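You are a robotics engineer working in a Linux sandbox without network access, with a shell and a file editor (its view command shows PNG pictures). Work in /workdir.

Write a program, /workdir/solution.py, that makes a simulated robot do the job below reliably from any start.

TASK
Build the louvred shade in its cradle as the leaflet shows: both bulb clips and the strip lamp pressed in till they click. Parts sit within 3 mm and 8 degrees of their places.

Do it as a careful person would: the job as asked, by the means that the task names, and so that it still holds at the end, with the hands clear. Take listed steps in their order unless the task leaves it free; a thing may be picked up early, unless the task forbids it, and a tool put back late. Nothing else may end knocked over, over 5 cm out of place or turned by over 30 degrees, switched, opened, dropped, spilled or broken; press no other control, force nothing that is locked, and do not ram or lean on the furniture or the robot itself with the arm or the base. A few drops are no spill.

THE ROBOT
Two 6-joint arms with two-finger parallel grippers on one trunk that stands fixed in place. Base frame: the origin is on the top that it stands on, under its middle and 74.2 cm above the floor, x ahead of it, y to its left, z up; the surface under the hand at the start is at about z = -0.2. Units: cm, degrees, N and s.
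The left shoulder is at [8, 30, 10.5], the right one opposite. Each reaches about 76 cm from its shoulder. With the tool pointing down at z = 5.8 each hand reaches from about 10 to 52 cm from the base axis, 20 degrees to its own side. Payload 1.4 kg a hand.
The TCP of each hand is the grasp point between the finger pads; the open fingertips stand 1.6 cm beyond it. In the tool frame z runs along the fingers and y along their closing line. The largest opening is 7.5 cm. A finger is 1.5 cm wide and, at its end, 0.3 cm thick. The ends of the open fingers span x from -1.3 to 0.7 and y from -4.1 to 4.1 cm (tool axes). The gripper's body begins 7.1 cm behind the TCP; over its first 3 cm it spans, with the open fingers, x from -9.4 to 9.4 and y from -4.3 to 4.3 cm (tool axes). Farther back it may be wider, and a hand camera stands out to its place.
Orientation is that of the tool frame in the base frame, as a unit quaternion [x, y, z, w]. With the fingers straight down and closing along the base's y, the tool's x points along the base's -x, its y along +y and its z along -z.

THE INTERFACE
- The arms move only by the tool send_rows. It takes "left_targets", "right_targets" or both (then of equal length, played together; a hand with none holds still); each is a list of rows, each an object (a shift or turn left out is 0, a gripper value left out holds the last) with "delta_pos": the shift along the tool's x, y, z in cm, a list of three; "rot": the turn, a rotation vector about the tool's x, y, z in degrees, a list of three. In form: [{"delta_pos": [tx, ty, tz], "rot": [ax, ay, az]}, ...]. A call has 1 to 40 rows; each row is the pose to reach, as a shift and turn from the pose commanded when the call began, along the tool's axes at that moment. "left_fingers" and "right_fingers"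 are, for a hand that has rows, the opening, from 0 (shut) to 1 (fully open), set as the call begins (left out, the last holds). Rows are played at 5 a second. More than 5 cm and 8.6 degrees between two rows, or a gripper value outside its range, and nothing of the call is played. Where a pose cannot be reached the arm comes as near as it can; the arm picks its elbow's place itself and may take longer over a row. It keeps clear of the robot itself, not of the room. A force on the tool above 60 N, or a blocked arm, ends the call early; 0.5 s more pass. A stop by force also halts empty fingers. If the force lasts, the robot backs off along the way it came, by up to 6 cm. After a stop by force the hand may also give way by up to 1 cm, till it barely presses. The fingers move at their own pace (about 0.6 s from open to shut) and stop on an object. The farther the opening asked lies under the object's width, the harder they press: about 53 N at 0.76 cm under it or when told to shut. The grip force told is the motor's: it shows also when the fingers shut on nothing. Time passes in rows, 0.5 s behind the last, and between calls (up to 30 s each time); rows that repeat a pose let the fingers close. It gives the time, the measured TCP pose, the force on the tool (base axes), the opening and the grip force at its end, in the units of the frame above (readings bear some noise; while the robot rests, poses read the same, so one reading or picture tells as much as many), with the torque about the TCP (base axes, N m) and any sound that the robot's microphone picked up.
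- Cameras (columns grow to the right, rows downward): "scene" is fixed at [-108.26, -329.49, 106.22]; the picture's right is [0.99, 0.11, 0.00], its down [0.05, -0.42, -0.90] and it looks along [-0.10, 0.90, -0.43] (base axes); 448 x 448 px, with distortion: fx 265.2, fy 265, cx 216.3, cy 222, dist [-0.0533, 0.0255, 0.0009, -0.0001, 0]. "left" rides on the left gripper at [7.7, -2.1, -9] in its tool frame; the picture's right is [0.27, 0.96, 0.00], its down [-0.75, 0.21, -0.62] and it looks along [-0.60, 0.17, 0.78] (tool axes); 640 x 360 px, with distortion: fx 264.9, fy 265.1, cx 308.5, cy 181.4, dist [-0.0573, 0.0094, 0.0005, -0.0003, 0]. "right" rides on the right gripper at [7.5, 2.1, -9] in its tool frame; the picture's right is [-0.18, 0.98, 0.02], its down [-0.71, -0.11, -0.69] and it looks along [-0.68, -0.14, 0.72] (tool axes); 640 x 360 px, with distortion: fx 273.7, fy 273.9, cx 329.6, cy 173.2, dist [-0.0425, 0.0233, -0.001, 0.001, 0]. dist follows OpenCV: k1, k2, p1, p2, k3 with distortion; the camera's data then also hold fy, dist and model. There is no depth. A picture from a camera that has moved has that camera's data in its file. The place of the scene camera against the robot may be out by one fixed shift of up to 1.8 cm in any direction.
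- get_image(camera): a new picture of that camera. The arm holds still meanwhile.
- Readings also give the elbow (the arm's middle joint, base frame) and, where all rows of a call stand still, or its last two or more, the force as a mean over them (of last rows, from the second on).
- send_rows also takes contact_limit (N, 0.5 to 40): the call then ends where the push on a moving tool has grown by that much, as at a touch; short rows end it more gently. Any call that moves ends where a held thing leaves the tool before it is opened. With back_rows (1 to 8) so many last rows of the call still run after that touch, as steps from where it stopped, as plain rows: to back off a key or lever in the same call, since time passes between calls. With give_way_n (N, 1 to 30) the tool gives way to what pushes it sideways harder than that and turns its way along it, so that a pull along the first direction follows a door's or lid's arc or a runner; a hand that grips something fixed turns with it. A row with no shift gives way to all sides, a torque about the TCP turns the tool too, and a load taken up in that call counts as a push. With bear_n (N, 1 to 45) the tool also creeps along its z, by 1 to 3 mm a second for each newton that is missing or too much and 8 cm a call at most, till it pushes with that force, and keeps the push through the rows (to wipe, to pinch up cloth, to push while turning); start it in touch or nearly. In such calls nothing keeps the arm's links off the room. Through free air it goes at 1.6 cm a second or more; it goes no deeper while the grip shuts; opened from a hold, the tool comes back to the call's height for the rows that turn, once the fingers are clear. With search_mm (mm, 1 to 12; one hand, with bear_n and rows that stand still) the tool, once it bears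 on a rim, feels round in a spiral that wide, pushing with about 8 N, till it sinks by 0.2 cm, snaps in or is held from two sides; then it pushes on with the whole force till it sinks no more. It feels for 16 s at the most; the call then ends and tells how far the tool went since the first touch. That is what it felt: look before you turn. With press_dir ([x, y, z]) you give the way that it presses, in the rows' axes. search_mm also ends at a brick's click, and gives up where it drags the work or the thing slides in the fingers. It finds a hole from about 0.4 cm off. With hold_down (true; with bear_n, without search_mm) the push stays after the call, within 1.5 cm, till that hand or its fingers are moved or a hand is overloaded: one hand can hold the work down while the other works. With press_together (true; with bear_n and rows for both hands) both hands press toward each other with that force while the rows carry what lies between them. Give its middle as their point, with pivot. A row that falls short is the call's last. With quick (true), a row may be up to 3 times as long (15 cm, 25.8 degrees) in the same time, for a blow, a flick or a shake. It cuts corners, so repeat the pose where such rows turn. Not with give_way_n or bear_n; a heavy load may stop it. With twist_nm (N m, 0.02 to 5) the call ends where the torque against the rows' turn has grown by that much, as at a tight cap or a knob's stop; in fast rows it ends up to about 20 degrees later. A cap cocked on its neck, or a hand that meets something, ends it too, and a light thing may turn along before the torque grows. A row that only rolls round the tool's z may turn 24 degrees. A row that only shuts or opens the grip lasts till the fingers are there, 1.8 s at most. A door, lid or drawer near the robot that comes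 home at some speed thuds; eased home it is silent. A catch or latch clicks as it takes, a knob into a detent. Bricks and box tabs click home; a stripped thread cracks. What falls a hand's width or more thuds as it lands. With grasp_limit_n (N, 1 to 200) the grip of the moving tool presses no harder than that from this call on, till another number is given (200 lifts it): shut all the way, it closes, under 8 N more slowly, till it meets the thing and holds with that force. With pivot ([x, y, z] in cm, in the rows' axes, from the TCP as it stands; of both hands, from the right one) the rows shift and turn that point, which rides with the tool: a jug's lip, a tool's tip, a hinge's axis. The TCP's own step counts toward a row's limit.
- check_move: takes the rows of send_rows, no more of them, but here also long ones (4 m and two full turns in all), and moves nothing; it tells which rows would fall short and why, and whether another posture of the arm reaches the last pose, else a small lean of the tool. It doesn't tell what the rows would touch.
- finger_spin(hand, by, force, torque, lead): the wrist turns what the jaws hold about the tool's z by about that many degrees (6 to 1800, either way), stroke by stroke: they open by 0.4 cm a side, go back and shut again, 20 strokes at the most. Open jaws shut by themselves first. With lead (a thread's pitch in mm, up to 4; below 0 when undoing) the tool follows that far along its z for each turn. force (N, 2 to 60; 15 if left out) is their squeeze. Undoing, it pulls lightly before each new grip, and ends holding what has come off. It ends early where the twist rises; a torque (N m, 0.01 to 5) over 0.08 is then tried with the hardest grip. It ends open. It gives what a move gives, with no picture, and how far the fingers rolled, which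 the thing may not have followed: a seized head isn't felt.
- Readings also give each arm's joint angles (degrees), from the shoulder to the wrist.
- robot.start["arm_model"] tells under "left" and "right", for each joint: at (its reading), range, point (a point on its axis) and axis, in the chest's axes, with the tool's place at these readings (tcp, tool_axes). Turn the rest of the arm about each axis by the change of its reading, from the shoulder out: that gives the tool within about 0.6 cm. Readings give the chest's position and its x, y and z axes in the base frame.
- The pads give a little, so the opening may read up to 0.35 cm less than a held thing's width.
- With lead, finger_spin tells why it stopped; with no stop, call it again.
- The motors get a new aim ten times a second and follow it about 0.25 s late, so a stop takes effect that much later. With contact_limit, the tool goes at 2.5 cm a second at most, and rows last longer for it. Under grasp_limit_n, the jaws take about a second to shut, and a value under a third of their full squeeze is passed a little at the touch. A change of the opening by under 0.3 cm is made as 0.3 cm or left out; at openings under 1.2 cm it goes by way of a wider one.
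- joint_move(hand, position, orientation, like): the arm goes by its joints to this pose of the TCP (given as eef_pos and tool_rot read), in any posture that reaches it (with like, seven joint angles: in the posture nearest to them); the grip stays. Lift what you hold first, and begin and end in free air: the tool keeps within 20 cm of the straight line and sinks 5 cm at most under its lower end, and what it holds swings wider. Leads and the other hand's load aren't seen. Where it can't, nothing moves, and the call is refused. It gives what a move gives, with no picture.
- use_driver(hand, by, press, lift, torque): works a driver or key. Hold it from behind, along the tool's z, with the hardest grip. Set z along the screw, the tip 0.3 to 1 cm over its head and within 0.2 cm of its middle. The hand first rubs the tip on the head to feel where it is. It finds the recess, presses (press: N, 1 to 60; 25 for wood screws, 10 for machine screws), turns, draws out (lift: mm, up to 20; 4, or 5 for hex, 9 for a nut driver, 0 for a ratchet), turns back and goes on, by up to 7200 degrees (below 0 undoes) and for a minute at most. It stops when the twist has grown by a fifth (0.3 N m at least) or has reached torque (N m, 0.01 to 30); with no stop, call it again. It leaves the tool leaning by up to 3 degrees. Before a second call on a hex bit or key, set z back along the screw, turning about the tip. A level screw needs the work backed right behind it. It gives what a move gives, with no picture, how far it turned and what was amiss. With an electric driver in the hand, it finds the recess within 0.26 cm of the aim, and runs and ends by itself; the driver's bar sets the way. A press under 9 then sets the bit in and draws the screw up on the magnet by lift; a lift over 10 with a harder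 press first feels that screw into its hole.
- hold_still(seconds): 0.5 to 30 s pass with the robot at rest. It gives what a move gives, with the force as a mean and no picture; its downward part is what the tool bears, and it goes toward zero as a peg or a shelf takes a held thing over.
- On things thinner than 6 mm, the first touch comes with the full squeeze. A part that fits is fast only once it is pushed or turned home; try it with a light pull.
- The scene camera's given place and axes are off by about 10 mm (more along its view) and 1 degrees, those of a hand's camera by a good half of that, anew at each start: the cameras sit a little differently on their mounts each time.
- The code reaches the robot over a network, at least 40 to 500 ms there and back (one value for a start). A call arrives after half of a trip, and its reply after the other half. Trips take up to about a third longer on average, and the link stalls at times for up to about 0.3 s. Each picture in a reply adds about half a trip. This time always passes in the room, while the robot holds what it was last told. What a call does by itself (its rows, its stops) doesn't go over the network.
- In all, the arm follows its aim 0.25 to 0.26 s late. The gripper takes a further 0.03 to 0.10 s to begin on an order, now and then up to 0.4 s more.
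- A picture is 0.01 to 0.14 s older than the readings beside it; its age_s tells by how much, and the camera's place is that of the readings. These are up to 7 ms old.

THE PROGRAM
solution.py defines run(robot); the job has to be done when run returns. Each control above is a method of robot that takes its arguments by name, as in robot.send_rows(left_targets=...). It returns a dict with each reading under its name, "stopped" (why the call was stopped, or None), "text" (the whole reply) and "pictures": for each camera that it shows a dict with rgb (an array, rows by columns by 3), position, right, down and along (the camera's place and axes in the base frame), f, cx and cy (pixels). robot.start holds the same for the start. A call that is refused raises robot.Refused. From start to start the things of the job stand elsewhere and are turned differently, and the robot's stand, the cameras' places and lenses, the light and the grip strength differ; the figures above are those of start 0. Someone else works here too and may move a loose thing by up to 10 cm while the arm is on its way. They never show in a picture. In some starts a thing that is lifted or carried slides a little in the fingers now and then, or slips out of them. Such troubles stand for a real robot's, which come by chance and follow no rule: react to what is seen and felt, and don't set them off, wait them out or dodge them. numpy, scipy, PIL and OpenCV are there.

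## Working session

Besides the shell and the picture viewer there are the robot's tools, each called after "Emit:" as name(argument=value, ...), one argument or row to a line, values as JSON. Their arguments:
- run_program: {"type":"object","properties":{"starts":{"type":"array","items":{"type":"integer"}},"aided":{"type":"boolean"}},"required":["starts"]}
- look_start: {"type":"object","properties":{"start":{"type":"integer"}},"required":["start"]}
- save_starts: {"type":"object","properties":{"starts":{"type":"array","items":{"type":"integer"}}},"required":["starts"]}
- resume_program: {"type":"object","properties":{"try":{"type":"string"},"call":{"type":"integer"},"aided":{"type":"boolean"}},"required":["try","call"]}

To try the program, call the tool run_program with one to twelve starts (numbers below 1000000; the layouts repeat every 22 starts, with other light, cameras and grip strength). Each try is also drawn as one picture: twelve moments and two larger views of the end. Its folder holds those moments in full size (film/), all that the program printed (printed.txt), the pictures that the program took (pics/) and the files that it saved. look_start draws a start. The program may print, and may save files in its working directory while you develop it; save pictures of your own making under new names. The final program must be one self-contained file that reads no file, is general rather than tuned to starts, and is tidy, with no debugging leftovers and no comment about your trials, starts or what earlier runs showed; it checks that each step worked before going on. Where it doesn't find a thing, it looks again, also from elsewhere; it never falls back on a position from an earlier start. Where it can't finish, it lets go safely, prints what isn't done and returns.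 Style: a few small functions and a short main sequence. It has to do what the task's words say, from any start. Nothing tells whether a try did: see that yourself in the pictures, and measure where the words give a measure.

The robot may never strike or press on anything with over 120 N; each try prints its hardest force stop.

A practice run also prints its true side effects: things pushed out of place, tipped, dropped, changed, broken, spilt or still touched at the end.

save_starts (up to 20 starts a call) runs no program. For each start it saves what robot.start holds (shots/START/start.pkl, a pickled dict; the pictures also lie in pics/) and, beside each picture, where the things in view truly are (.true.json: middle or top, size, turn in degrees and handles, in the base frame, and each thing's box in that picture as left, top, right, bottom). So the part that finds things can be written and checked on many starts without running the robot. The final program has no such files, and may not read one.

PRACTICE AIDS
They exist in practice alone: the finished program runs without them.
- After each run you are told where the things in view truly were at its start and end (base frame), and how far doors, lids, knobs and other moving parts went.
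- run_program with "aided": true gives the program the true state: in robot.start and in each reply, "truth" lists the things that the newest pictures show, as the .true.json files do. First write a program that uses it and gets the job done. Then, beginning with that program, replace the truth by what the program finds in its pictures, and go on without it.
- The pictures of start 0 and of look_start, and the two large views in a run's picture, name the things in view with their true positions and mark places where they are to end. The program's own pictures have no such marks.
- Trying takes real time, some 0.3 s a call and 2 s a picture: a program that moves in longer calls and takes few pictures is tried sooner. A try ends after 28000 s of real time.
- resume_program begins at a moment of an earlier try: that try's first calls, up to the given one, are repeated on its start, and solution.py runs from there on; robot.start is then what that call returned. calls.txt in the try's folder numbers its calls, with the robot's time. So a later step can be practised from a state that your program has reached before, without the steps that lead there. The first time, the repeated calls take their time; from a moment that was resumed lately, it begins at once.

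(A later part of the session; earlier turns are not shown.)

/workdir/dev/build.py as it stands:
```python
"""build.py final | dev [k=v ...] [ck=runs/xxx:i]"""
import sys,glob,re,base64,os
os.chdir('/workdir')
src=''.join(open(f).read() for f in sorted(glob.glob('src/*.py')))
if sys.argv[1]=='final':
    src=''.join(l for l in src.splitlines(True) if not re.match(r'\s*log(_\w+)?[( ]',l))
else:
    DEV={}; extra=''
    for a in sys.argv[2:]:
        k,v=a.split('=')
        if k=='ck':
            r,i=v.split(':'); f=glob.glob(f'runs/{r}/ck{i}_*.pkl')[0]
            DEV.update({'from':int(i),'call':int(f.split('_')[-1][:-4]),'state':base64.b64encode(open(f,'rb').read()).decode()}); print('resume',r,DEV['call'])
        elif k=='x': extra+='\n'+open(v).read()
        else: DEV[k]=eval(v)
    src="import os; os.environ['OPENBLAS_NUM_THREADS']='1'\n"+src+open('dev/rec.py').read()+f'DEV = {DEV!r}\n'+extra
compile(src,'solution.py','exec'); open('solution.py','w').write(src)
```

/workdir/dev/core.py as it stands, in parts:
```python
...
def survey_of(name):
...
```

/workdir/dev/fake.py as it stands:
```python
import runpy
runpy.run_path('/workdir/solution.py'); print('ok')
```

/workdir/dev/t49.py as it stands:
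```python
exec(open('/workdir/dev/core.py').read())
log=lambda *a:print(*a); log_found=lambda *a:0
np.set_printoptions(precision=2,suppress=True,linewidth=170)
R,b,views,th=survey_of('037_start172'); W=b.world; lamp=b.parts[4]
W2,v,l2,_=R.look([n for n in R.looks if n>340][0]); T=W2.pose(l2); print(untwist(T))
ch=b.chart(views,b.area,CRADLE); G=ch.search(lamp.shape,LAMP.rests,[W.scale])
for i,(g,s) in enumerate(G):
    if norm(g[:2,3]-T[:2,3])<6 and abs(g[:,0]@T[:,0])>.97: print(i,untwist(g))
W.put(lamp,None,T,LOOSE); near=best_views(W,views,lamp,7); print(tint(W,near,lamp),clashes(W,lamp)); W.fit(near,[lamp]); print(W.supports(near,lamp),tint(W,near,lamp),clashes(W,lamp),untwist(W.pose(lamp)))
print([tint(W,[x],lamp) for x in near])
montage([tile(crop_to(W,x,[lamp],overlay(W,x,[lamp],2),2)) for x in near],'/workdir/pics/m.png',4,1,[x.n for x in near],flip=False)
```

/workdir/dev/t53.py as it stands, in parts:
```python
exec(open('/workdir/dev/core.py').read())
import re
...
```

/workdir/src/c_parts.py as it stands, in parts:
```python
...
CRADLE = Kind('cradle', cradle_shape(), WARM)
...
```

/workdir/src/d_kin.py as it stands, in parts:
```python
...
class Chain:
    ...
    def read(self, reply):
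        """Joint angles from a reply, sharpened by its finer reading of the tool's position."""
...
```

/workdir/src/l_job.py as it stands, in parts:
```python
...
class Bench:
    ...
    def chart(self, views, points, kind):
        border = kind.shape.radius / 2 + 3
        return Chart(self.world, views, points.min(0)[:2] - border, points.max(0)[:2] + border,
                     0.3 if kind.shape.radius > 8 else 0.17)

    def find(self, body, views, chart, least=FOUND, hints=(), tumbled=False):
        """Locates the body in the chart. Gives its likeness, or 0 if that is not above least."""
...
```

```bash
cd /workdir && dev/l 040_start166 0 2000 'scan' 42 | cut -c1-200; python dev/t49.py | tail -3 | cut -c1-400
```

```text
119 === 1 reflector cpu 0
136 find reflector .20 .38 [37.68 -7.11 5.77]
136 find reflector .55 .38 [36.73 -7.57 3.05]
136 plan 1 right 97.09 129.67 2.10 [17.04 -3.69 0 0 0 30.0] cpu 41
138   view reflector [.42 .38 .26] .37
138 seen [-.01 0 0 0 -.1 0]
140   view reflector [.35 .20 .12] .18
142 grip [.09 .06 .05 0 0 .1] .09 .10
143 load -.17
144   view reflector [.29 .56 .53]
144 in hand [-.28 .01 -.20 .2 .3 -.6]
144 plan 1 right 29.85 62.26 2.10 [17.04 -3.69 0 0 0 30.0] cpu 42
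146   view reflector [.47 .53 .50]
146 in hand [-.15 0 -.10 0 .9 -.1]
152   view reflector [.54 .51 .50]
153 plan 0 right 35.12 35.12 7.15 [37.84 -6.96 2.24 .4 .2 88.0] cpu 43
155   view reflector [.55 .51 .47]
155 seen [-.07 -.01 0 0 0 -.1]
157   view reflector [.52 .48 .43]
159 grip [.03 .02 0 .1 .2 -.2] 4.96 5.15
160 load .37
161   view reflector [.38 .38 .33] .23
161 in hand =
164   view reflector [.43 .41 .38] .36 [.39 .41 .53] [.47 .36 .48]
164 in hand = [.15 .29 6.99 .3 .2 -.4] T(-2.29 -21.35 1.60 y-58 t0)
168   view reflector [.54 .53 .48] [.39 .52 .34] [.73 .38 .48]
168 in hand = [.27 -.21 1.81 -.4 0 -.1] T(-2.29 -21.35 1.64 y-58 t0)
171 lined 3 [.04 -.05 0 .7 -.6 0] 1.81
172 peck [-.03 -.06 .72 -1.2 0 .1] T(-2.29 -21.35 1.64 y-58 t0)
173 down [.02 -.11 .72 -.5 -.1 -.1] T(-2.29 -21.35 1.64 y-58 t0)
176   TEXT stopped in row 2 (right hand): the held thing left the tool; the commanded pose is now the measured one
179 check reflector 2 [.51 .36] [.01 -.08 0] T(-2.32 -21.35 1.68 y-58 t0)
179 === 2 clip cpu 46
179 END cpu 46
(np.float64(-0.018959267912530366), np.float64(2.250984520396812), np.float64(2.5974131496947606)) False
[0.58 0.48 0.61] (np.float64(-0.018619565684760666), np.float64(2.27059649971733), np.float64(2.6008496754095183)) False [49.39 -4.87  2.02  2.16  2.08 87.56]
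[(np.float64(-0.01674221035859067), np.float64(2.2714105645934226), np.float64(2.3796012493428997)), (np.float64(-0.01971444004394974), np.float64(2.6156707956957352), np.float64(2.6673318290736585)), (np.float64(-0.008996778770398405), np.float64(1.5759244611296264), np.float64(1.8021475532551317)), (np.float64(-0.015969449928472566), np.float64(2.6861199587303344), np.float64(2.7429069558055983)
```

View /workdir/pics/m.png

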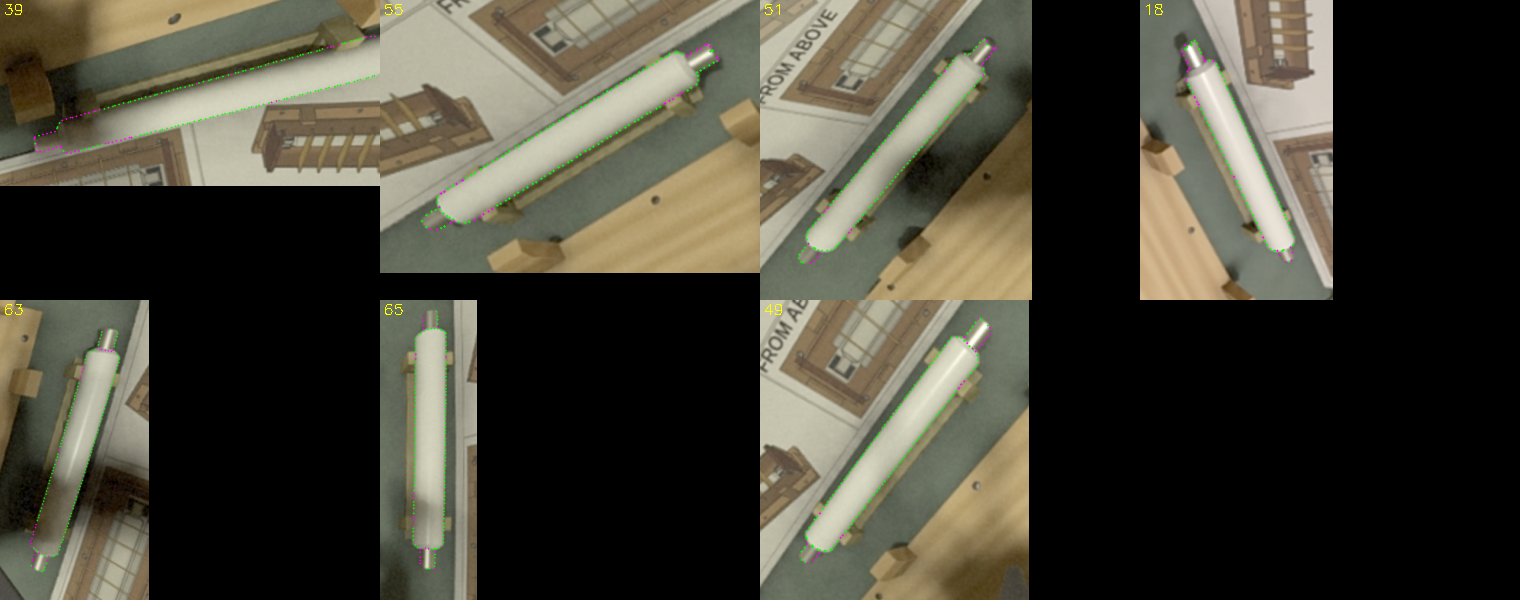

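```bash
cd /workdir && cat > dev/t54.py <<'E'
exec(open('/workdir/dev/core.py').read())
log=lambda *a:print(*a); log_found=lambda *a:0
np.set_printoptions(precision=2,suppress=True,linewidth=170)
_l=likeness; S=[]
def likeness(*a): S.append(_l(*a)); return S[-1]
for name in sys.argv[1:]:
    R,b,views,th=survey_of(name); W=b.world; ch=b.chart(views,b.area,CRADLE); out=[]
    for p in b.parts[2:4]: p.home=None
    for p in (b.parts[1],b.parts[4],b.packet):
        p.home=None; S.clear(); t=time.process_time(); r=b.find(p,views,ch); k=int(np.argmax(S)) if S else -1
        out.append(f'{p.kind.name} {r:.2f} at {sum(1 if s else .3 for s in S[:k]):.0f}/{len(S)} {time.process_time()-t:.0f}s')
    print(name,out)
E
python dev/t54.py 037_start172 037_start165 037_start166 037_start167 037_start168 > /tmp/a.txt & python dev/t54.py 037_start169 037_start170 037_start171 037_start173 037_start174 037_start175; wait; cat /tmp/a.txt
```

```text
037_start169 ['reflector 0.73 at 0/7 4s', 'lamp 0.63 at 0/10 5s', 'packet 0.72 at 0/7 7s']
037_start170 ['reflector 0.69 at 0/7 4s', 'lamp 0.54 at 0/7 4s', 'packet 0.67 at 0/7 7s']
037_start171 ['reflector 0.72 at 0/7 3s', 'lamp 0.54 at 0/7 5s', 'packet 0.70 at 0/4 13s']
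037_start173 ['reflector 0.72 at 0/7 3s', 'lamp 0.57 at 0/9 6s', 'packet 0.66 at 0/7 10s']
037_start174 ['reflector 0.71 at 0/7 6s', 'lamp 0.50 at 0/7 4s', 'packet 0.69 at 0/5 13s']
037_start175 ['reflector 0.72 at 0/12 6s', 'lamp 0.62 at 0/10 8s', 'packet 0.68 at 0/7 10s']
037_start172 ['reflector 0.74 at 0/7 4s', 'lamp 0.55 at 5/8 6s', 'packet 0.65 at 0/7 14s']
037_start165 ['reflector 0.71 at 0/7 4s', 'lamp 0.51 at 0/7 5s', 'packet 0.67 at 0/5 14s']
037_start166 ['reflector 0.69 at 0/8 3s', 'lamp 0.53 at 0/8 4s', 'packet 0.67 at 0/4 14s']
037_start167 ['reflector 0.72 at 0/7 5s', 'lamp 0.59 at 0/7 8s', 'packet 0.53 at 0/1 20s']
037_start168 ['reflector 0.74 at 0/8 3s', 'lamp 0.49 at 3/10 3s', 'packet 0.77 at 0/3 14s']
```

```bash
cd /workdir && python dev/build.py final && awk 'length>120 {print FILENAME": "FNR}' solution.py; python dev/build.py dev troubles=14 && python dev/fake.py && rm -rf bak/src_041 && cp -r src bak/src_041; df -h /workdir | tail -1
```

```text
solution.py: 1946
ok
/dev/vda        252G  8.3G   73G  11% /
```

Emit:
run_program(
  starts=[176,177,178,179,180,181,182,183,184,185,186,169],
  aided=true,
)

```text
start 176: the program ran to its end; ended at 1120 s after 620 calls; force stops 0; side effects: none; picture: runs/041_start176/film.png
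truly, at the start (base frame, cm): slotted trough middle [27.1, 20.4, 2.5], turned 53.0 degrees; brass louvre middle [34.6, -26.3, 1.6], turned 5.0 degrees; brass louvre middle [37.6, -26.0, 1.6], turned 5.0 degrees; brass louvre middle [40.6, -25.8, 1.6], turned 5.0 degrees; brass louvre middle [43.5, -25.5, 1.6], turned 5.0 degrees; brass louvre middle [46.4, -25.3, 1.6], turned 5.0 degrees; brass louvre middle [49.2, -25.1, 1.6], turned 5.0 degrees; walnut end cheek middle [31.7, -26.5, 3.4], turned 5.0 degrees; walnut end cheek middle [52.2, -24.8, 3.4], turned 5.0 degrees; bulb clip middle [39.5, -36.1, 0.6], turned 39.0 degrees; strip lamp middle [47.8, 1.9, 1.9], turned -85.0 degrees; dimmer packet middle [29.0, -39.8, 1.1], turned -47.0 degrees; white spares box inner wall middle [41.5, -52.7, -0.1], turned to 0.0 degrees (shut 90.0, open 0.0); white spares box wall top middle [40.6, -55.2, -0.1], turned to 0.0 degrees (shut 90.0, open 0.0); white spares box front wall middle [39.7, -57.7, -0.1], turned to -0.0 degrees (shut 90.0, open 0.0); leaflet middle [61.2, 3.8, 13.0], turned -85.0 degrees
truly, at the end (base frame, cm): slotted trough middle [36.5, -2.1, 3.7], turned -85.0 degrees; reflector strip middle [36.5, -2.1, 1.9], turned 95.0 degrees; brass louvre middle [36.4, -0.6, 6.2], turned -85.0 degrees; brass louvre middle [36.6, -3.7, 6.2], turned 95.0 degrees; brass louvre middle [36.9, -6.8, 6.2], turned 95.0 degrees; brass louvre middle [37.2, -9.9, 6.2], turned 95.0 degrees; brass louvre middle [36.1, 2.5, 6.2], turned 95.0 degrees; brass louvre middle [35.8, 5.6, 6.2], turned 95.0 degrees; walnut end cheek middle [35.4, 10.6, 4.5], turned -85.0 degrees; walnut end cheek middle [37.6, -14.9, 4.5], turned 95.0 degrees; bulb clip middle [35.6, 8.6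, 2.8], turned -86.0 degrees; bulb clip middle [37.4, -12.8, 2.8], turned 95.0 degrees; strip lamp middle [36.5, -2.1, 3.3], turned -85.0 degrees; dimmer packet middle [29.0, -39.8, 1.1], turned -47.0 degrees; white spares box right front ear middle [27.6, -52.9, -0.1], turned to -0.0 degrees (shut 90.0, open 0.0); white spares box inner wall middle [41.5, -52.7, -0.1], turned to 0.0 degrees (shut 90.0, open 0.0)
truly, parts that move: white spares box inner wall turns from 90 (shut) to 0 (open) degrees: 0 at the start, 0 to 0 on the way, 0 at the end; white spares box wall top turns from 90 (shut) to 0 (open) degrees: 0 at the start, 0 to 0 on the way, 0 at the end; white spares box front wall turns from 90 (shut) to 0 (open) degrees: -0 at the start, -0 to -0 on the way, -0 at the end; white spares box left front ear turns from 90 (shut) to 0 (open) degrees: -0 at the start, -0 to -0 on the way, -0 at the end; white spares box right front ear turns from 90 (shut) to 0 (open) degrees: -0 at the start, -0 to -0 on the way, -0 at the end; white spares box right side turns from 90 (shut) to 0 (open) degrees: 0 at the start, 0 to 0 on the way, 0 at the end; white spares box back wall turns from 90 (shut) to 0 (open) degrees: -0 at the start, -0 to -0 on the way, -0 at the end; white spares box right back ear turns from 90 (shut) to 0 (open) degrees: 0 at the start, 0 to 0 on the way, 0 at the end
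reflector: stopped in row 6 (right hand): the held thing left the tool; the commanded pose is now the measured one
clip: the arm fell short
The shade is built.

start 177: the program ran to its end; ended at 1028 s after 570 calls; force stops 0; side effects: none; picture: runs/041_start177/film.png
truly, at the start (base frame, cm): slotted trough middle [28.6, 21.9, 2.1], turned -160.0 degrees; brass louvre middle [36.6, -26.2, 1.2], turned 6.0 degrees; brass louvre middle [39.3, -25.9, 1.2], turned 6.0 degrees; brass louvre middle [42.1, -25.6, 1.2], turned 6.0 degrees; brass louvre middle [44.9, -25.3, 1.2], turned 6.0 degrees; brass louvre middle [47.6, -25.0, 1.2], turned 6.0 degrees; brass louvre middle [50.4, -24.7, 1.2], turned 6.0 degrees; walnut end cheek middle [33.7, -26.5, 2.9], turned 6.0 degrees; walnut end cheek middle [53.1, -24.4, 2.9], turned 6.0 degrees; strip lamp middle [48.6, 2.3, 1.6], turned -84.0 degrees; dimmer packet middle [31.3, -38.8, 0.8], turned -37.0 degrees; white spares box right front ear middle [31.1, -52.4, -0.4], turned to -0.0 degrees (shut 90.0, open 0.0); white spares box inner wall middle [44.9, -54.6, -0.4], turned to 0.0 degrees (shut 90.0, open 0.0); white spares box wall top middle [43.6, -56.9, -0.4], turned to 0.0 degrees (shut 90.0, open 0.0); white spares box front wall middle [42.2, -59.2, -0.4], turned to -0.0 degrees (shut 90.0, open 0.0); leaflet middle [62.6, 3.3, 12.7], turned -82.0 degrees
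truly, at the end (base frame, cm): slotted trough middle [37.3, -2.0, 3.2], turned 96.0 degrees; brass louvre middle [37.4, -3.5, 5.6], turned 96.0 degrees; brass louvre middle [37.7, -6.4, 5.6], turned 96.0 degrees; brass louvre middle [38.0, -9.4, 5.6], turned 96.0 degrees; brass louvre middle [36.8, 2.4, 5.6], turned 96.0 degrees; brass louvre middle [36.4, 5.4, 5.6], turned 96.0 degrees; brass louvre middle [37.1, -0.5, 5.6], turned 96.0 degrees; walnut end cheek middle [35.9, 10.1, 4.0], turned 97.0 degrees; walnut end cheek middle [38.6, -14.1, 4.0], turned 96.0 degrees; dimmer packet middle [31.3, -38.8, 0.8], turned -37.0 degrees; white spares box right front ear middle [31.1, -52.4, -0.4], turned to -0.0 degrees (shut 90.0, open 0.0); white spares box right side middle [26.4, -60.4, -0.4], turned to 0.0 degrees (shut 90.0, open 0.0); white spares box inner wall middle [44.9, -54.6, -0.4], turned to 0.0 degrees (shut 90.0, open 0.0); white spares box wall top middle [43.6, -56.9, -0.4], turned to 0.0 degrees (shut 90.0, open 0.0); white spares box front wall middle [42.2, -59.2, -0.4], turned to -0.0 degrees (shut 90.0, open 0.0); white spares box middle [37.6, -67.0, -0.4], turned 149.0 degrees
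truly, parts that move: white spares box right front ear turns from 90 (shut) to 0 (open) degrees: -0 at the start, -0 to -0 on the way, -0 at the end; white spares box inner wall turns from 90 (shut) to 0 (open) degrees: 0 at the start, 0 to 0 on the way, 0 at the end; white spares box wall top turns from 90 (shut) to 0 (open) degrees: 0 at the start, 0 to 0 on the way, 0 at the end; white spares box front wall turns from 90 (shut) to 0 (open) degrees: -0 at the start, -0 to -0 on the way, -0 at the end; white spares box right side turns from 90 (shut) to 0 (open) degrees: 0 at the start, 0 to 0 on the way, 0 at the end; white spares box back wall turns from 90 (shut) to 0 (open) degrees: -0 at the start, -0 to -0 on the way, -0 at the end; white spares box right back ear turns from 90 (shut) to 0 (open) degrees: 0 at the start, 0 to 0 on the way, 0 at the end; white spares box right lid wing turns from 90 (shut) to 0 (open) degrees: 0 at the start, 0 to 0 on the way, 0 at the end
The shade is built.

start 178: the program ran to its end; ended at 1254 s after 600 calls; force stops 0; side effects: none; picture: runs/041_start178/film.png
truly, at the start (base frame, cm): slotted trough middle [36.4, 24.3, 1.7], turned 151.0 degrees; brass louvre middle [35.4, -28.7, 0.8], turned 1.0 degrees; brass louvre middle [38.3, -28.6, 0.8], turned 1.0 degrees; brass louvre middle [41.1, -28.6, 0.8], turned 1.0 degrees; brass louvre middle [43.8, -28.6, 0.8], turned 1.0 degrees; brass louvre middle [46.8, -28.5, 0.8], turned 1.0 degrees; brass louvre middle [49.4, -28.5, 0.8], turned 1.0 degrees; walnut end cheek middle [32.6, -28.7, 2.5], turned 1.0 degrees; walnut end cheek middle [52.3, -28.4, 2.5], turned 1.0 degrees; strip lamp middle [50.2, -1.5, 1.1], turned -89.0 degrees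; dimmer packet middle [34.5, -42.6, 1.3], turned -12.0 degrees; white spares box inner wall middle [35.5, -52.1, -0.8], turned to 0.0 degrees (shut 90.0, open 0.0); white spares box wall top middle [35.1, -54.7, -0.8], turned to 0.0 degrees (shut 90.0, open 0.0); white spares box front wall middle [34.8, -57.3, -0.8], turned to -0.0 degrees (shut 90.0, open 0.0); white spares box left front ear middle [47.7, -58.9, -0.8], turned to -0.0 degrees (shut 90.0, open 0.0); leaflet middle [64.3, 0.7, 12.3], turned -88.0 degrees
truly, at the end (base frame, cm): slotted trough middle [38.5, -4.6, 2.8], turned 91.0 degrees; reflector strip middle [38.6, -4.6, 1.1], turned 91.0 degrees; brass louvre middle [38.6, -9.1, 5.2], turned 91.0 degrees; brass louvre middle [38.6, -12.1, 5.2], turned 91.0 degrees; brass louvre middle [38.4, 2.9, 5.2], turned 91.0 degrees; brass louvre middle [38.5, -6.1, 5.2], turned 91.0 degrees; brass louvre middle [38.5, -3.1, 5.2], turned 91.0 degrees; brass louvre middle [38.4, -0.1, 5.2], turned 91.0 degrees; walnut end cheek middle [38.4, 7.7, 3.6], turned -89.0 degrees; walnut end cheek middle [38.7, -16.8, 3.6], turned 91.0 degrees; bulb clip middle [38.4, 5.7, 2.0], turned 92.0 degrees; bulb clip middle [38.7, -14.9, 2.0], turned 91.0 degrees; strip lamp middle [38.5, -4.6, 2.5], turned -89.0 degrees; dimmer packet middle [34.5, -42.6, 1.3], turned -12.0 degrees; white spares box right front ear middle [21.9, -55.4, -0.8], turned to -0.0 degrees (shut 90.0, open 0.0); white spares box inner wall middle [35.5, -52.1, -0.8], turned to 0.0 degrees (shut 90.0, open 0.0)
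truly, parts that move: white spares box inner wall turns from 90 (shut) to 0 (open) degrees: 0 at the start, 0 to 0 on the way, 0 at the end; white spares box wall top turns from 90 (shut) to 0 (open) degrees: 0 at the start, 0 to 0 on the way, 0 at the end; white spares box front wall turns from 90 (shut) to 0 (open) degrees: -0 at the start, -0 to -0 on the way, -0 at the end; white spares box left front ear turns from 90 (shut) to 0 (open) degrees: -0 at the start, -0 to -0 on the way, -0 at the end; white spares box right front ear turns from 90 (shut) to 0 (open) degrees: -0 at the start, -0 to -0 on the way, -0 at the end; white spares box back wall turns from 90 (shut) to 0 (open) degrees: -0 at the start, -0 to -0 on the way, -0 at the end; white spares box right side turns from 90 (shut) to 0 (open) degrees: 0 at the start, 0 to 0 on the way, 0 at the end; white spares box right back ear turns from 90 (shut) to 0 (open) degrees: 0 at the start, 0 to 0 on the way, 0 at the end
The shade is built.

start 179: the program did not end by itself; ended at 111 s after 66 calls; force stops 0; side effects: none; picture: runs/041_start179/film.png
truly, at the start (base frame, cm): slotted trough middle [25.4, 30.0, 2.7], turned 93.0 degrees; brass louvre middle [36.3, -29.7, 1.7], turned 2.0 degrees; brass louvre middle [39.1, -29.6, 1.7], turned 2.0 degrees; brass louvre middle [42.2, -29.5, 1.7], turned 2.0 degrees; brass louvre middle [45.0, -29.4, 1.7], turned 2.0 degrees; walnut end cheek middle [27.2, -30.1, 3.6], turned 2.0 degrees; walnut end cheek middle [48.1, -29.3, 3.6], turned 2.0 degrees; bulb clip middle [36.2, -39.5, 0.8], turned 60.0 degrees; strip lamp middle [44.6, -2.4, 2.1], turned -88.0 degrees; dimmer packet middle [23.6, -42.1, 1.3], turned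 -20.0 degrees; leaflet middle [59.1, -1.8, 13.1], turned -87.0 degrees; white spares box inner wall middle [36.5, -62.1, 0.0], turned to 0.0 degrees (shut 90.0, open 0.0); white spares box wall top middle [36.2, -64.7, 0.0], turned to 0.0 degrees (shut 90.0, open 0.0); white spares box front wall middle [35.8, -67.4, 0.0], turned to -0.0 degrees (shut 90.0, open 0.0); white spares box left front ear middle [48.8, -68.8, 0.0], turned to -0.0 degrees (shut 90.0, open 0.0)
truly, at the end (base frame, cm): slotted trough middle [25.4, 30.0, 2.7], turned 93.0 degrees; reflector strip middle [21.1, -5.8, 0.6], turned -98.0 degrees; brass louvre middle [33.3, -29.9, 1.7], turned 2.0 degrees; brass louvre middle [36.3, -29.7, 1.7], turned 2.0 degrees; brass louvre middle [39.1, -29.6, 1.7], turned 2.0 degrees; brass louvre middle [42.2, -29.5, 1.7], turned 2.0 degrees; brass louvre middle [45.0, -29.4, 1.7], turned 2.0 degrees; walnut end cheek middle [27.2, -30.1, 3.6], turned 2.0 degrees; walnut end cheek middle [48.1, -29.3, 3.6], turned 2.0 degrees; bulb clip middle [36.2, -39.5, 0.8], turned 60.0 degrees; bulb clip middle [24.1, -21.6, 0.8], turned -47.0 degrees; strip lamp middle [44.6, -2.4, 2.1], turned -88.0 degrees; dimmer packet middle [23.6, -42.1, 1.3], turned -20.0 degrees; white spares box right front ear middle [23.0, -65.6, 0.0], turned to -0.0 degrees (shut 90.0, open 0.0); white spares box inner wall middle [36.5, -62.1, 0.0], turned to 0.0 degrees (shut 90.0, open 0.0); white spares box wall top middle [36.2, -64.7, 0.0], turned to 0.0 degrees (shut 90.0, open 0.0)
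truly, parts that move: white spares box inner wall turns from 90 (shut) to 0 (open) degrees: 0 at the start, 0 to 0 on the way, 0 at the end; white spares box wall top turns from 90 (shut) to 0 (open) degrees: 0 at the start, 0 to 0 on the way, 0 at the end; white spares box front wall turns from 90 (shut) to 0 (open) degrees: -0 at the start, -0 to -0 on the way, -0 at the end; white spares box left front ear turns from 90 (shut) to 0 (open) degrees: -0 at the start, -0 to -0 on the way, -0 at the end; white spares box right side turns from 90 (shut) to 0 (open) degrees: 0 at the start, 0 to 0 on the way, 0 at the end; white spares box right front ear turns from 90 (shut) to 0 (open) degrees: -0 at the start, -0 to -0 on the way, -0 at the end

start 180: the program ran to its end; ended at 1064 s after 556 calls; force stops 0; side effects: none; picture: runs/041_start180/film.png
truly, at the start (base frame, cm): slotted trough middle [23.7, 25.2, 2.9], turned 94.0 degrees; reflector strip middle [19.5, -10.3, 0.6], turned 88.0 degrees; brass louvre middle [35.2, -29.2, 1.9], turned 3.0 degrees; brass louvre middle [38.5, -29.0, 1.9], turned 3.0 degrees; brass louvre middle [41.5, -28.8, 1.9], turned 3.0 degrees; brass louvre middle [44.6, -28.6, 1.9], turned 3.0 degrees; brass louvre middle [47.8, -28.5, 1.9], turned 3.0 degrees; brass louvre middle [50.9, -28.3, 1.9], turned 3.0 degrees; walnut end cheek middle [32.1, -29.4, 3.8], turned 3.0 degrees; walnut end cheek middle [54.1, -28.1, 3.8], turned 3.0 degrees; strip lamp middle [45.4, 3.6, 1.2], turned -83.0 degrees; dimmer packet middle [38.5, -43.9, 1.3], turned -9.0 degrees; white spares box inner wall middle [40.4, -54.7, 0.1], turned to 0.0 degrees (shut 90.0, open 0.0); white spares box wall top middle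 [40.4, -57.4, 0.1], turned to 0.0 degrees (shut 90.0, open 0.0); white spares box front wall middle [40.4, -60.0, 0.1], turned to -0.0 degrees (shut 90.0, open 0.0); white spares box right front ear middle [27.4, -59.8, 0.1], turned to -0.0 degrees (shut 90.0, open 0.0)
truly, at the end (base frame, cm): slotted trough middle [38.2, -5.0, 4.1], turned 93.0 degrees; reflector strip middle [38.1, -5.0, 2.2], turned 93.0 degrees; brass louvre middle [38.6, -13.4, 6.8], turned 93.0 degrees; brass louvre middle [38.4, -10.0, 6.8], turned -87.0 degrees; brass louvre middle [37.9, 0.1, 6.8], turned 93.0 degrees; brass louvre middle [38.1, -3.3, 6.8], turned 93.0 degrees; brass louvre middle [37.6, 3.4, 6.8], turned 93.0 degrees; brass louvre middle [38.3, -6.7, 6.8], turned 94.0 degrees; walnut end cheek middle [37.3, 8.7, 5.1], turned 93.0 degrees; walnut end cheek middle [38.9, -18.7, 5.1], turned 93.0 degrees; bulb clip middle [37.5, 6.5, 3.2], turned -86.0 degrees; bulb clip middle [38.8, -16.5, 3.2], turned 94.0 degrees; strip lamp middle [38.2, -5.0, 3.8], turned -87.0 degrees; dimmer packet middle [38.5, -43.9, 1.3], turned -9.0 degrees; white spares box right front ear middle [27.4, -59.8, 0.1], turned to -0.0 degrees (shut 90.0, open 0.0); white spares box inner wall middle [40.4, -54.7, 0.1], turned to 0.0 degrees (shut 90.0, open 0.0)
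truly, parts that move: white spares box inner wall turns from 90 (shut) to 0 (open) degrees: 0 at the start, 0 to 0 on the way, 0 at the end; white spares box wall top turns from 90 (shut) to 0 (open) degrees: 0 at the start, 0 to 0 on the way, 0 at the end; white spares box front wall turns from 90 (shut) to 0 (open) degrees: -0 at the start, -0 to -0 on the way, -0 at the end; white spares box right front ear turns from 90 (shut) to 0 (open) degrees: -0 at the start, -0 to -0 on the way, -0 at the end; white spares box right side turns from 90 (shut) to 0 (open) degrees: 0 at the start, 0 to 0 on the way, 0 at the end; white spares box left side turns from 90 (shut) to 0 (open) degrees: 0 at the start, 0 to 0 on the way, 0 at the end; white spares box left front ear turns from 90 (shut) to 0 (open) degrees: -0 at the start, -0 to -0 on the way, -0 at the end; white spares box right back ear turns from 90 (shut) to 0 (open) degrees: 0 at the start, 0 to 0 on the way, 0 at the end
lamp: stopped in row 6 (left hand): the held thing left the tool; the commanded pose is now the measured one
The shade is built.

start 181: the program ran to its end; ended at 1060 s after 567 calls; force stops 0; side effects: none; picture: runs/041_start181/film.png
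truly, at the start (base frame, cm): slotted trough middle [40.6, 21.7, 2.7], turned -172.0 degrees; brass louvre middle [35.0, -34.3, 1.7], turned -5.0 degrees; brass louvre middle [38.0, -34.6, 1.7], turned -5.0 degrees; brass louvre middle [40.9, -34.8, 1.7], turned -5.0 degrees; brass louvre middle [44.2, -35.1, 1.7], turned -5.0 degrees; brass louvre middle [47.1, -35.3, 1.7], turned -5.0 degrees; walnut end cheek middle [28.8, -33.8, 3.6], turned -5.0 degrees; walnut end cheek middle [50.2, -35.6, 3.6], turned -5.0 degrees; bulb clip middle [41.8, -44.1, 0.8], turned 133.0 degrees; strip lamp middle [49.7, -8.4, 2.1], turned -95.0 degrees; dimmer packet middle [27.1, -45.2, 1.3], turned 7.0 degrees; leaflet middle [63.5, -9.5, 13.1], turned -95.0 degrees; white spares box inner wall middle [28.7, -56.6, 0.0], turned to 0.0 degrees (shut 90.0, open 0.0)
truly, at the end (base frame, cm): slotted trough middle [37.9, -10.4, 3.9], turned 86.0 degrees; brass louvre middle [37.7, -12.0, 6.6], turned 86.0 degrees; brass louvre middle [37.5, -15.3, 6.6], turned 86.0 degrees; brass louvre middle [37.2, -18.6, 6.6], turned 86.0 degrees; brass louvre middle [38.0, -8.8, 6.6], turned 86.0 degrees; brass louvre middle [38.3, -5.5, 6.6], turned 86.0 degrees; brass louvre middle [38.6, -2.3, 6.6], turned 85.0 degrees; walnut end cheek middle [39.0, 3.0, 4.9], turned 86.0 degrees; walnut end cheek middle [36.9, -23.8, 4.9], turned 86.0 degrees; strip lamp middle [37.9, -10.4, 3.6], turned -94.0 degrees; dimmer packet middle [27.1, -45.2, 1.3], turned 7.0 degrees; white spares box inner wall middle [28.7, -56.6, 0.0], turned to 0.0 degrees (shut 90.0, open 0.0); white spares box wall top middle [28.4, -59.2, 0.0], turned to 0.0 degrees (shut 90.0, open 0.0); white spares box front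 wall middle [28.1, -61.8, 0.0], turned to -0.0 degrees (shut 90.0, open 0.0); white spares box left front ear middle [41.0, -63.2, 0.0], turned to -0.0 degrees (shut 90.0, open 0.0); white spares box middle [27.0, -70.8, 0.0], turned 173.0 degrees
truly, parts that move: white spares box inner wall turns from 90 (shut) to 0 (open) degrees: 0 at the start, 0 to 0 on the way, 0 at the end; white spares box wall top turns from 90 (shut) to 0 (open) degrees: 0 at the start, 0 to 0 on the way, 0 at the end; white spares box left front ear turns from 90 (shut) to 0 (open) degrees: -0 at the start, -0 to -0 on the way, -0 at the end; white spares box front wall turns from 90 (shut) to 0 (open) degrees: -0 at the start, -0 to -0 on the way, -0 at the end; white spares box right front ear turns from 90 (shut) to 0 (open) degrees: -0 at the start, -0 to -0 on the way, -0 at the end; white spares box back wall turns from 90 (shut) to 0 (open) degrees: -0 at the start, -0 to -0 on the way, -0 at the end; white spares box right side turns from 90 (shut) to 0 (open) degrees: 0 at the start, 0 to 0 on the way, 0 at the end; white spares box left side turns from 90 (shut) to 0 (open) degrees: 0 at the start, 0 to 0 on the way, 0 at the end
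The shade is built.

start 182: the program ran to its end; ended at 1160 s after 587 calls; force stops 0; side effects: none; picture: runs/041_start182/film.png
truly, at the start (base frame, cm): slotted trough middle [28.0, 25.2, 2.7], turned 8.0 degrees; reflector strip middle [18.9, -4.2, 0.4], turned 118.0 degrees; brass louvre middle [34.7, -24.5, 1.6], turned 7.0 degrees; brass louvre middle [37.9, -24.1, 1.6], turned 7.0 degrees; brass louvre middle [41.2, -23.8, 1.6], turned 7.0 degrees; brass louvre middle [44.4, -23.4, 1.6], turned 7.0 degrees; brass louvre middle [47.8, -23.0, 1.6], turned 7.0 degrees; brass louvre middle [50.8, -22.6, 1.6], turned 7.0 degrees; walnut end cheek middle [31.6, -24.9, 3.6], turned 7.0 degrees; walnut end cheek middle [54.2, -22.2, 3.6], turned 7.0 degrees; strip lamp middle [47.3, 7.0, 2.0], turned -82.0 degrees; dimmer packet middle [41.0, -42.0, 1.1], turned -37.0 degrees; white spares box inner wall middle [38.8, -50.3, -0.2], turned to 0.0 degrees (shut 90.0, open 0.0); white spares box wall top middle [38.6, -52.9, -0.2], turned to 0.0 degrees (shut 90.0, open 0.0); white spares box front wall middle [38.4, -55.6, -0.2], turned to -0.0 degrees (shut 90.0, open 0.0); leaflet middle [61.5, 5.8, 12.9], turned -83.0 degrees
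truly, at the end (base frame, cm): slotted trough middle [36.6, -0.2, 4.0], turned -84.0 degrees; reflector strip middle [36.6, -0.2, 2.0], turned 96.0 degrees; brass louvre middle [37.1, -5.4, 6.7], turned 96.0 degrees; brass louvre middle [36.4, 1.6, 6.7], turned -84.0 degrees; brass louvre middle [36.7, -1.9, 6.7], turned 96.0 degrees; brass louvre middle [37.5, -8.8, 6.7], turned 96.0 degrees; brass louvre middle [36.0, 5.0, 6.7], turned 96.0 degrees; brass louvre middle [35.7, 8.5, 6.7], turned 96.0 degrees; walnut end cheek middle [35.1, 13.9, 4.9], turned -84.0 degrees; walnut end cheek middle [38.1, -14.3, 4.9], turned 96.0 degrees; bulb clip middle [35.3, 11.6, 3.0], turned 98.0 degrees; strip lamp middle [36.6, -0.2, 3.6], turned -84.0 degrees; dimmer packet middle [41.0, -42.0, 1.1], turned -37.0 degrees; white spares box inner wall middle [38.8, -50.3, -0.2], turned to 0.0 degrees (shut 90.0, open 0.0); white spares box wall top middle [38.6, -52.9, -0.2], turned to 0.0 degrees (shut 90.0, open 0.0); white spares box front wall middle [38.4, -55.6, -0.2], turned to -0.0 degrees (shut 90.0, open 0.0)
truly, parts that move: white spares box inner wall turns from 90 (shut) to 0 (open) degrees: 0 at the start, 0 to 0 on the way, 0 at the end; white spares box wall top turns from 90 (shut) to 0 (open) degrees: 0 at the start, 0 to 0 on the way, 0 at the end; white spares box front wall turns from 90 (shut) to 0 (open) degrees: -0 at the start, -0 to -0 on the way, -0 at the end; white spares box left front ear turns from 90 (shut) to 0 (open) degrees: -0 at the start, -0 to -0 on the way, -0 at the end; white spares box right side turns from 90 (shut) to 0 (open) degrees: 0 at the start, 0 to 0 on the way, 0 at the end; white spares box right front ear turns from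 90 (shut) to 0 (open) degrees: -0 at the start, -0 to -0 on the way, -0 at the end; white spares box right back ear turns from 90 (shut) to 0 (open) degrees: 0 at the start, 0 to 0 on the way, 0 at the end; white spares box left side turns from 90 (shut) to 0 (open) degrees: 0 at the start, 0 to 0 on the way, 0 at the end
clip: it is not where it was
The shade is built.

start 183: the program ran to its end; ended at 1059 s after 526 calls; force stops 0; side effects: none; picture: runs/041_start183/film.png
truly, at the start (base frame, cm): slotted trough middle [33.5, 23.7, 2.3], turned -52.0 degrees; brass louvre middle [33.3, -30.3, 1.4], turned -2.0 degrees; brass louvre middle [36.3, -30.4, 1.4], turned -2.0 degrees; brass louvre middle [39.2, -30.5, 1.4], turned -2.0 degrees; brass louvre middle [41.9, -30.6, 1.4], turned -2.0 degrees; brass louvre middle [44.9, -30.6, 1.4], turned -2.0 degrees; brass louvre middle [47.6, -30.7, 1.4], turned -2.0 degrees; walnut end cheek middle [30.6, -30.3, 3.1], turned -2.0 degrees; walnut end cheek middle [50.5, -30.8, 3.1], turned -2.0 degrees; bulb clip middle [45.9, -19.4, 0.5], turned 55.0 degrees; strip lamp middle [49.3, -3.8, 1.7], turned -92.0 degrees; dimmer packet middle [30.8, -42.3, 1.1], turned -40.0 degrees; white spares box inner wall middle [31.0, -54.9, -0.2], turned to 0.0 degrees (shut 90.0, open 0.0); white spares box wall top middle [30.7, -57.6, -0.2], turned to 0.0 degrees (shut 90.0, open 0.0); white spares box left front ear middle [43.5, -61.1, -0.2], turned to -0.0 degrees (shut 90.0, open 0.0); white spares box front wall middle [30.5, -60.3, -0.2], turned to -0.0 degrees (shut 90.0, open 0.0)
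truly, at the end (base frame, cm): slotted trough middle [37.7, -6.4, 3.4], turned -92.0 degrees; brass louvre middle [37.6, -7.9, 5.8], turned 88.0 degrees; brass louvre middle [37.5, -11.0, 5.8], turned 88.0 degrees; brass louvre middle [37.5, -14.0, 5.8], turned 88.0 degrees; brass louvre middle [37.9, -1.9, 5.8], turned 88.0 degrees; brass louvre middle [37.7, -4.9, 5.8], turned 88.0 degrees; brass louvre middle [37.9, 1.2, 5.8], turned 88.0 degrees; walnut end cheek middle [38.1, 6.0, 4.3], turned -92.0 degrees; walnut end cheek middle [37.3, -18.9, 4.3], turned 88.0 degrees; strip lamp middle [37.7, -6.4, 3.1], turned -92.0 degrees; dimmer packet middle [30.8, -42.3, 1.1], turned -40.0 degrees; white spares box inner wall middle [31.0, -54.9, -0.2], turned to 0.0 degrees (shut 90.0, open 0.0); white spares box wall top middle [30.7, -57.6, -0.2], turned to 0.0 degrees (shut 90.0, open 0.0); white spares box front wall middle [30.5, -60.3, -0.2], turned to -0.0 degrees (shut 90.0, open 0.0); white spares box left front ear middle [43.5, -61.1, -0.2], turned to -0.0 degrees (shut 90.0, open 0.0); white spares box middle [29.8, -69.3, -0.2], turned 175.0 degrees
truly, parts that move: white spares box inner wall turns from 90 (shut) to 0 (open) degrees: 0 at the start, 0 to 0 on the way, 0 at the end; white spares box wall top turns from 90 (shut) to 0 (open) degrees: 0 at the start, 0 to 0 on the way, 0 at the end; white spares box left front ear turns from 90 (shut) to 0 (open) degrees: -0 at the start, -0 to -0 on the way, -0 at the end; white spares box front wall turns from 90 (shut) to 0 (open) degrees: -0 at the start, -0 to -0 on the way, -0 at the end; white spares box right front ear turns from 90 (shut) to 0 (open) degrees: -0 at the start, -0 to -0 on the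 way, -0 at the end; white spares box right side turns from 90 (shut) to 0 (open) degrees: 0 at the start, 0 to 0 on the way, 0 at the end; white spares box left side turns from 90 (shut) to 0 (open) degrees: 0 at the start, 0 to 0 on the way, 0 at the end
The shade is built.

start 184: the program ran to its end; ended at 1187 s after 578 calls; force stops 0; side effects: none; picture: runs/041_start184/film.png
truly, at the start (base frame, cm): slotted trough middle [33.8, 19.8, 2.3], turned -139.0 degrees; brass louvre middle [33.9, -29.0, 1.3], turned 0.0 degrees; brass louvre middle [37.1, -29.1, 1.3], turned 0.0 degrees; brass louvre middle [40.2, -29.1, 1.3], turned 0.0 degrees; brass louvre middle [43.1, -29.1, 1.3], turned 0.0 degrees; brass louvre middle [46.3, -29.1, 1.3], turned 0.0 degrees; brass louvre middle [49.2, -29.1, 1.3], turned 0.0 degrees; walnut end cheek middle [30.9, -29.0, 3.2], turned 0.0 degrees; walnut end cheek middle [52.3, -29.1, 3.2], turned 0.0 degrees; bulb clip middle [45.9, -3.2, 0.4], turned -135.0 degrees; strip lamp middle [49.8, -2.1, 1.7], turned -90.0 degrees; dimmer packet middle [36.5, -43.4, 0.8], turned -47.0 degrees; white spares box inner wall middle [37.9, -56.0, -0.4], turned to 0.0 degrees (shut 90.0, open 0.0); white spares box wall top middle [36.9, -58.4, -0.4], turned to 0.0 degrees (shut 90.0, open 0.0); white spares box front wall middle [35.9, -60.9, -0.4], turned to -0.0 degrees (shut 90.0, open 0.0); leaflet middle [64.2, -3.0, 12.7], turned -89.0 degrees
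truly, at the end (base frame, cm): slotted trough middle [38.2, -5.1, 3.5], turned 90.0 degrees; reflector strip middle [38.1, -5.0, 1.7], turned 90.0 degrees; brass louvre middle [38.1, -10.0, 6.1], turned 90.0 degrees; brass louvre middle [38.2, -6.7, 6.1], turned 90.0 degrees; brass louvre middle [38.1, -13.2, 6.1], turned 90.0 degrees; brass louvre middle [38.1, -3.4, 6.1], turned -90.0 degrees; brass louvre middle [38.2, 3.1, 6.1], turned 90.0 degrees; brass louvre middle [38.2, -0.1, 6.1], turned 90.0 degrees; walnut end cheek middle [38.2, 8.3, 4.4], turned -90.0 degrees; walnut end cheek middle [38.1, -18.4, 4.4], turned 90.0 degrees; bulb clip middle [38.1, -16.3, 2.6], turned -91.0 degrees; bulb clip middle [38.2, 6.1, 2.6], turned 89.0 degrees; strip lamp middle [38.2, -5.1, 3.2], turned -90.0 degrees; dimmer packet middle [36.5, -43.4, 0.8], turned -47.0 degrees; white spares box right front ear middle [23.9, -55.8, -0.4], turned to -0.0 degrees (shut 90.0, open 0.0); white spares box inner wall middle [37.9, -56.0, -0.4], turned to 0.0 degrees (shut 90.0, open 0.0)
truly, parts that move: white spares box inner wall turns from 90 (shut) to 0 (open) degrees: 0 at the start, 0 to 0 on the way, 0 at the end; white spares box wall top turns from 90 (shut) to 0 (open) degrees: 0 at the start, 0 to 0 on the way, 0 at the end; white spares box front wall turns from 90 (shut) to 0 (open) degrees: -0 at the start, -0 to -0 on the way, -0 at the end; white spares box right front ear turns from 90 (shut) to 0 (open) degrees: -0 at the start, -0 to -0 on the way, -0 at the end; white spares box back wall turns from 90 (shut) to 0 (open) degrees: -0 at the start, -0 to -0 on the way, -0 at the end; white spares box right side turns from 90 (shut) to 0 (open) degrees: 0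 at the start, 0 to 0 on the way, 0 at the end; white spares box left front ear turns from 90 (shut) to 0 (open) degrees: -0 at the start, -0 to -0 on the way, -0 at the end; white spares box right back ear turns from 90 (shut) to 0 (open) degrees: 0 at the start, 0 to 0 on the way, 0 at the end
The shade is built.

start 185: the program ran to its end; ended at 1140 s after 576 calls; force stops 0; side effects: none; picture: runs/041_start185/film.png
truly, at the start (base frame, cm): slotted trough middle [27.3, 28.7, 2.1], turned -175.0 degrees; brass louvre middle [31.5, -28.3, 1.1], turned 4.0 degrees; brass louvre middle [34.7, -28.0, 1.1], turned 4.0 degrees; brass louvre middle [37.8, -27.8, 1.1], turned 4.0 degrees; brass louvre middle [40.7, -27.7, 1.1], turned 4.0 degrees; brass louvre middle [44.0, -27.4, 1.1], turned 4.0 degrees; brass louvre middle [46.9, -27.3, 1.1], turned 4.0 degrees; walnut end cheek middle [28.5, -28.5, 3.0], turned 4.0 degrees; walnut end cheek middle [50.1, -27.0, 3.0], turned 4.0 degrees; strip lamp middle [45.4, -0.3, 1.5], turned -86.0 degrees; dimmer packet middle [34.9, -43.6, 0.5], turned -2.0 degrees; white spares box inner wall middle [38.5, -53.6, -0.6], turned to 0.0 degrees (shut 90.0, open 0.0); white spares box wall top middle [38.1, -56.3, -0.6], turned to 0.0 degrees (shut 90.0, open 0.0); white spares box front wall middle [37.7, -58.9, -0.6], turned to -0.0 degrees (shut 90.0, open 0.0); leaflet middle [59.0, 0.9, 12.5], turned -85.0 degrees; white spares box left front ear middle [50.6, -60.6, -0.6], turned to -0.0 degrees (shut 90.0, open 0.0)
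truly, at the end (base frame, cm): slotted trough middle [34.1, -4.0, 3.3], turned 94.0 degrees; brass louvre middle [34.4, -9.0, 6.0], turned 94.0 degrees; brass louvre middle [33.6, 4.2, 6.0], turned -86.0 degrees; brass louvre middle [34.6, -12.2, 6.0], turned 94.0 degrees; brass louvre middle [33.9, -2.4, 6.0], turned 94.0 degrees; brass louvre middle [34.2, -5.6, 6.0], turned 94.0 degrees; brass louvre middle [33.8, 0.9, 6.0], turned 94.0 degrees; walnut end cheek middle [35.0, -17.5, 4.3], turned 94.0 degrees; walnut end cheek middle [33.2, 9.4, 4.3], turned 94.0 degrees; dimmer packet middle [34.9, -43.6, 0.5], turned -2.0 degrees; white spares box inner wall middle [38.5, -53.6, -0.6], turned to 0.0 degrees (shut 90.0, open 0.0); white spares box wall top middle [38.1, -56.3, -0.6], turned to 0.0 degrees (shut 90.0, open 0.0); white spares box front wall middle [37.7, -58.9, -0.6], turned to -0.0 degrees (shut 90.0, open 0.0); white spares box right side middle [23.5, -65.9, -0.6], turned to 0.0 degrees (shut 90.0, open 0.0); white spares box middle [36.4, -67.8, -0.6], turned 171.0 degrees; white spares box left front ear middle [50.6, -60.6, -0.6], turned to -0.0 degrees (shut 90.0, open 0.0)
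truly, parts that move: white spares box inner wall turns from 90 (shut) to 0 (open) degrees: 0 at the start, 0 to 0 on the way, 0 at the end; white spares box wall top turns from 90 (shut) to 0 (open) degrees: 0 at the start, 0 to 0 on the way, 0 at the end; white spares box front wall turns from 90 (shut) to 0 (open) degrees: -0 at the start, -0 to -0 on the way, -0 at the end; white spares box left front ear turns from 90 (shut) to 0 (open) degrees: -0 at the start, -0 to -0 on the way, -0 at the end; white spares box right side turns from 90 (shut) to 0 (open) degrees: 0 at the start, 0 to 0 on the way, 0 at the end; white spares box right front ear turns from 90 (shut) to 0 (open) degrees: -0 at the start, -0 to -0 on the way, -0 at the end; white spares box left side turns from 90 (shut) to 0 (open) degrees: 0 at the start, 0 to 0 on the way, 0 at the end; white spares box back wall turns from 90 (shut) to 0 (open) degrees: -0 at the start, -0 to -0 on the way, -0 at the end
The shade is built.

start 186: the program ran to its end; ended at 1114 s after 592 calls; force stops 0; side effects: none; picture: runs/041_start186/film.png
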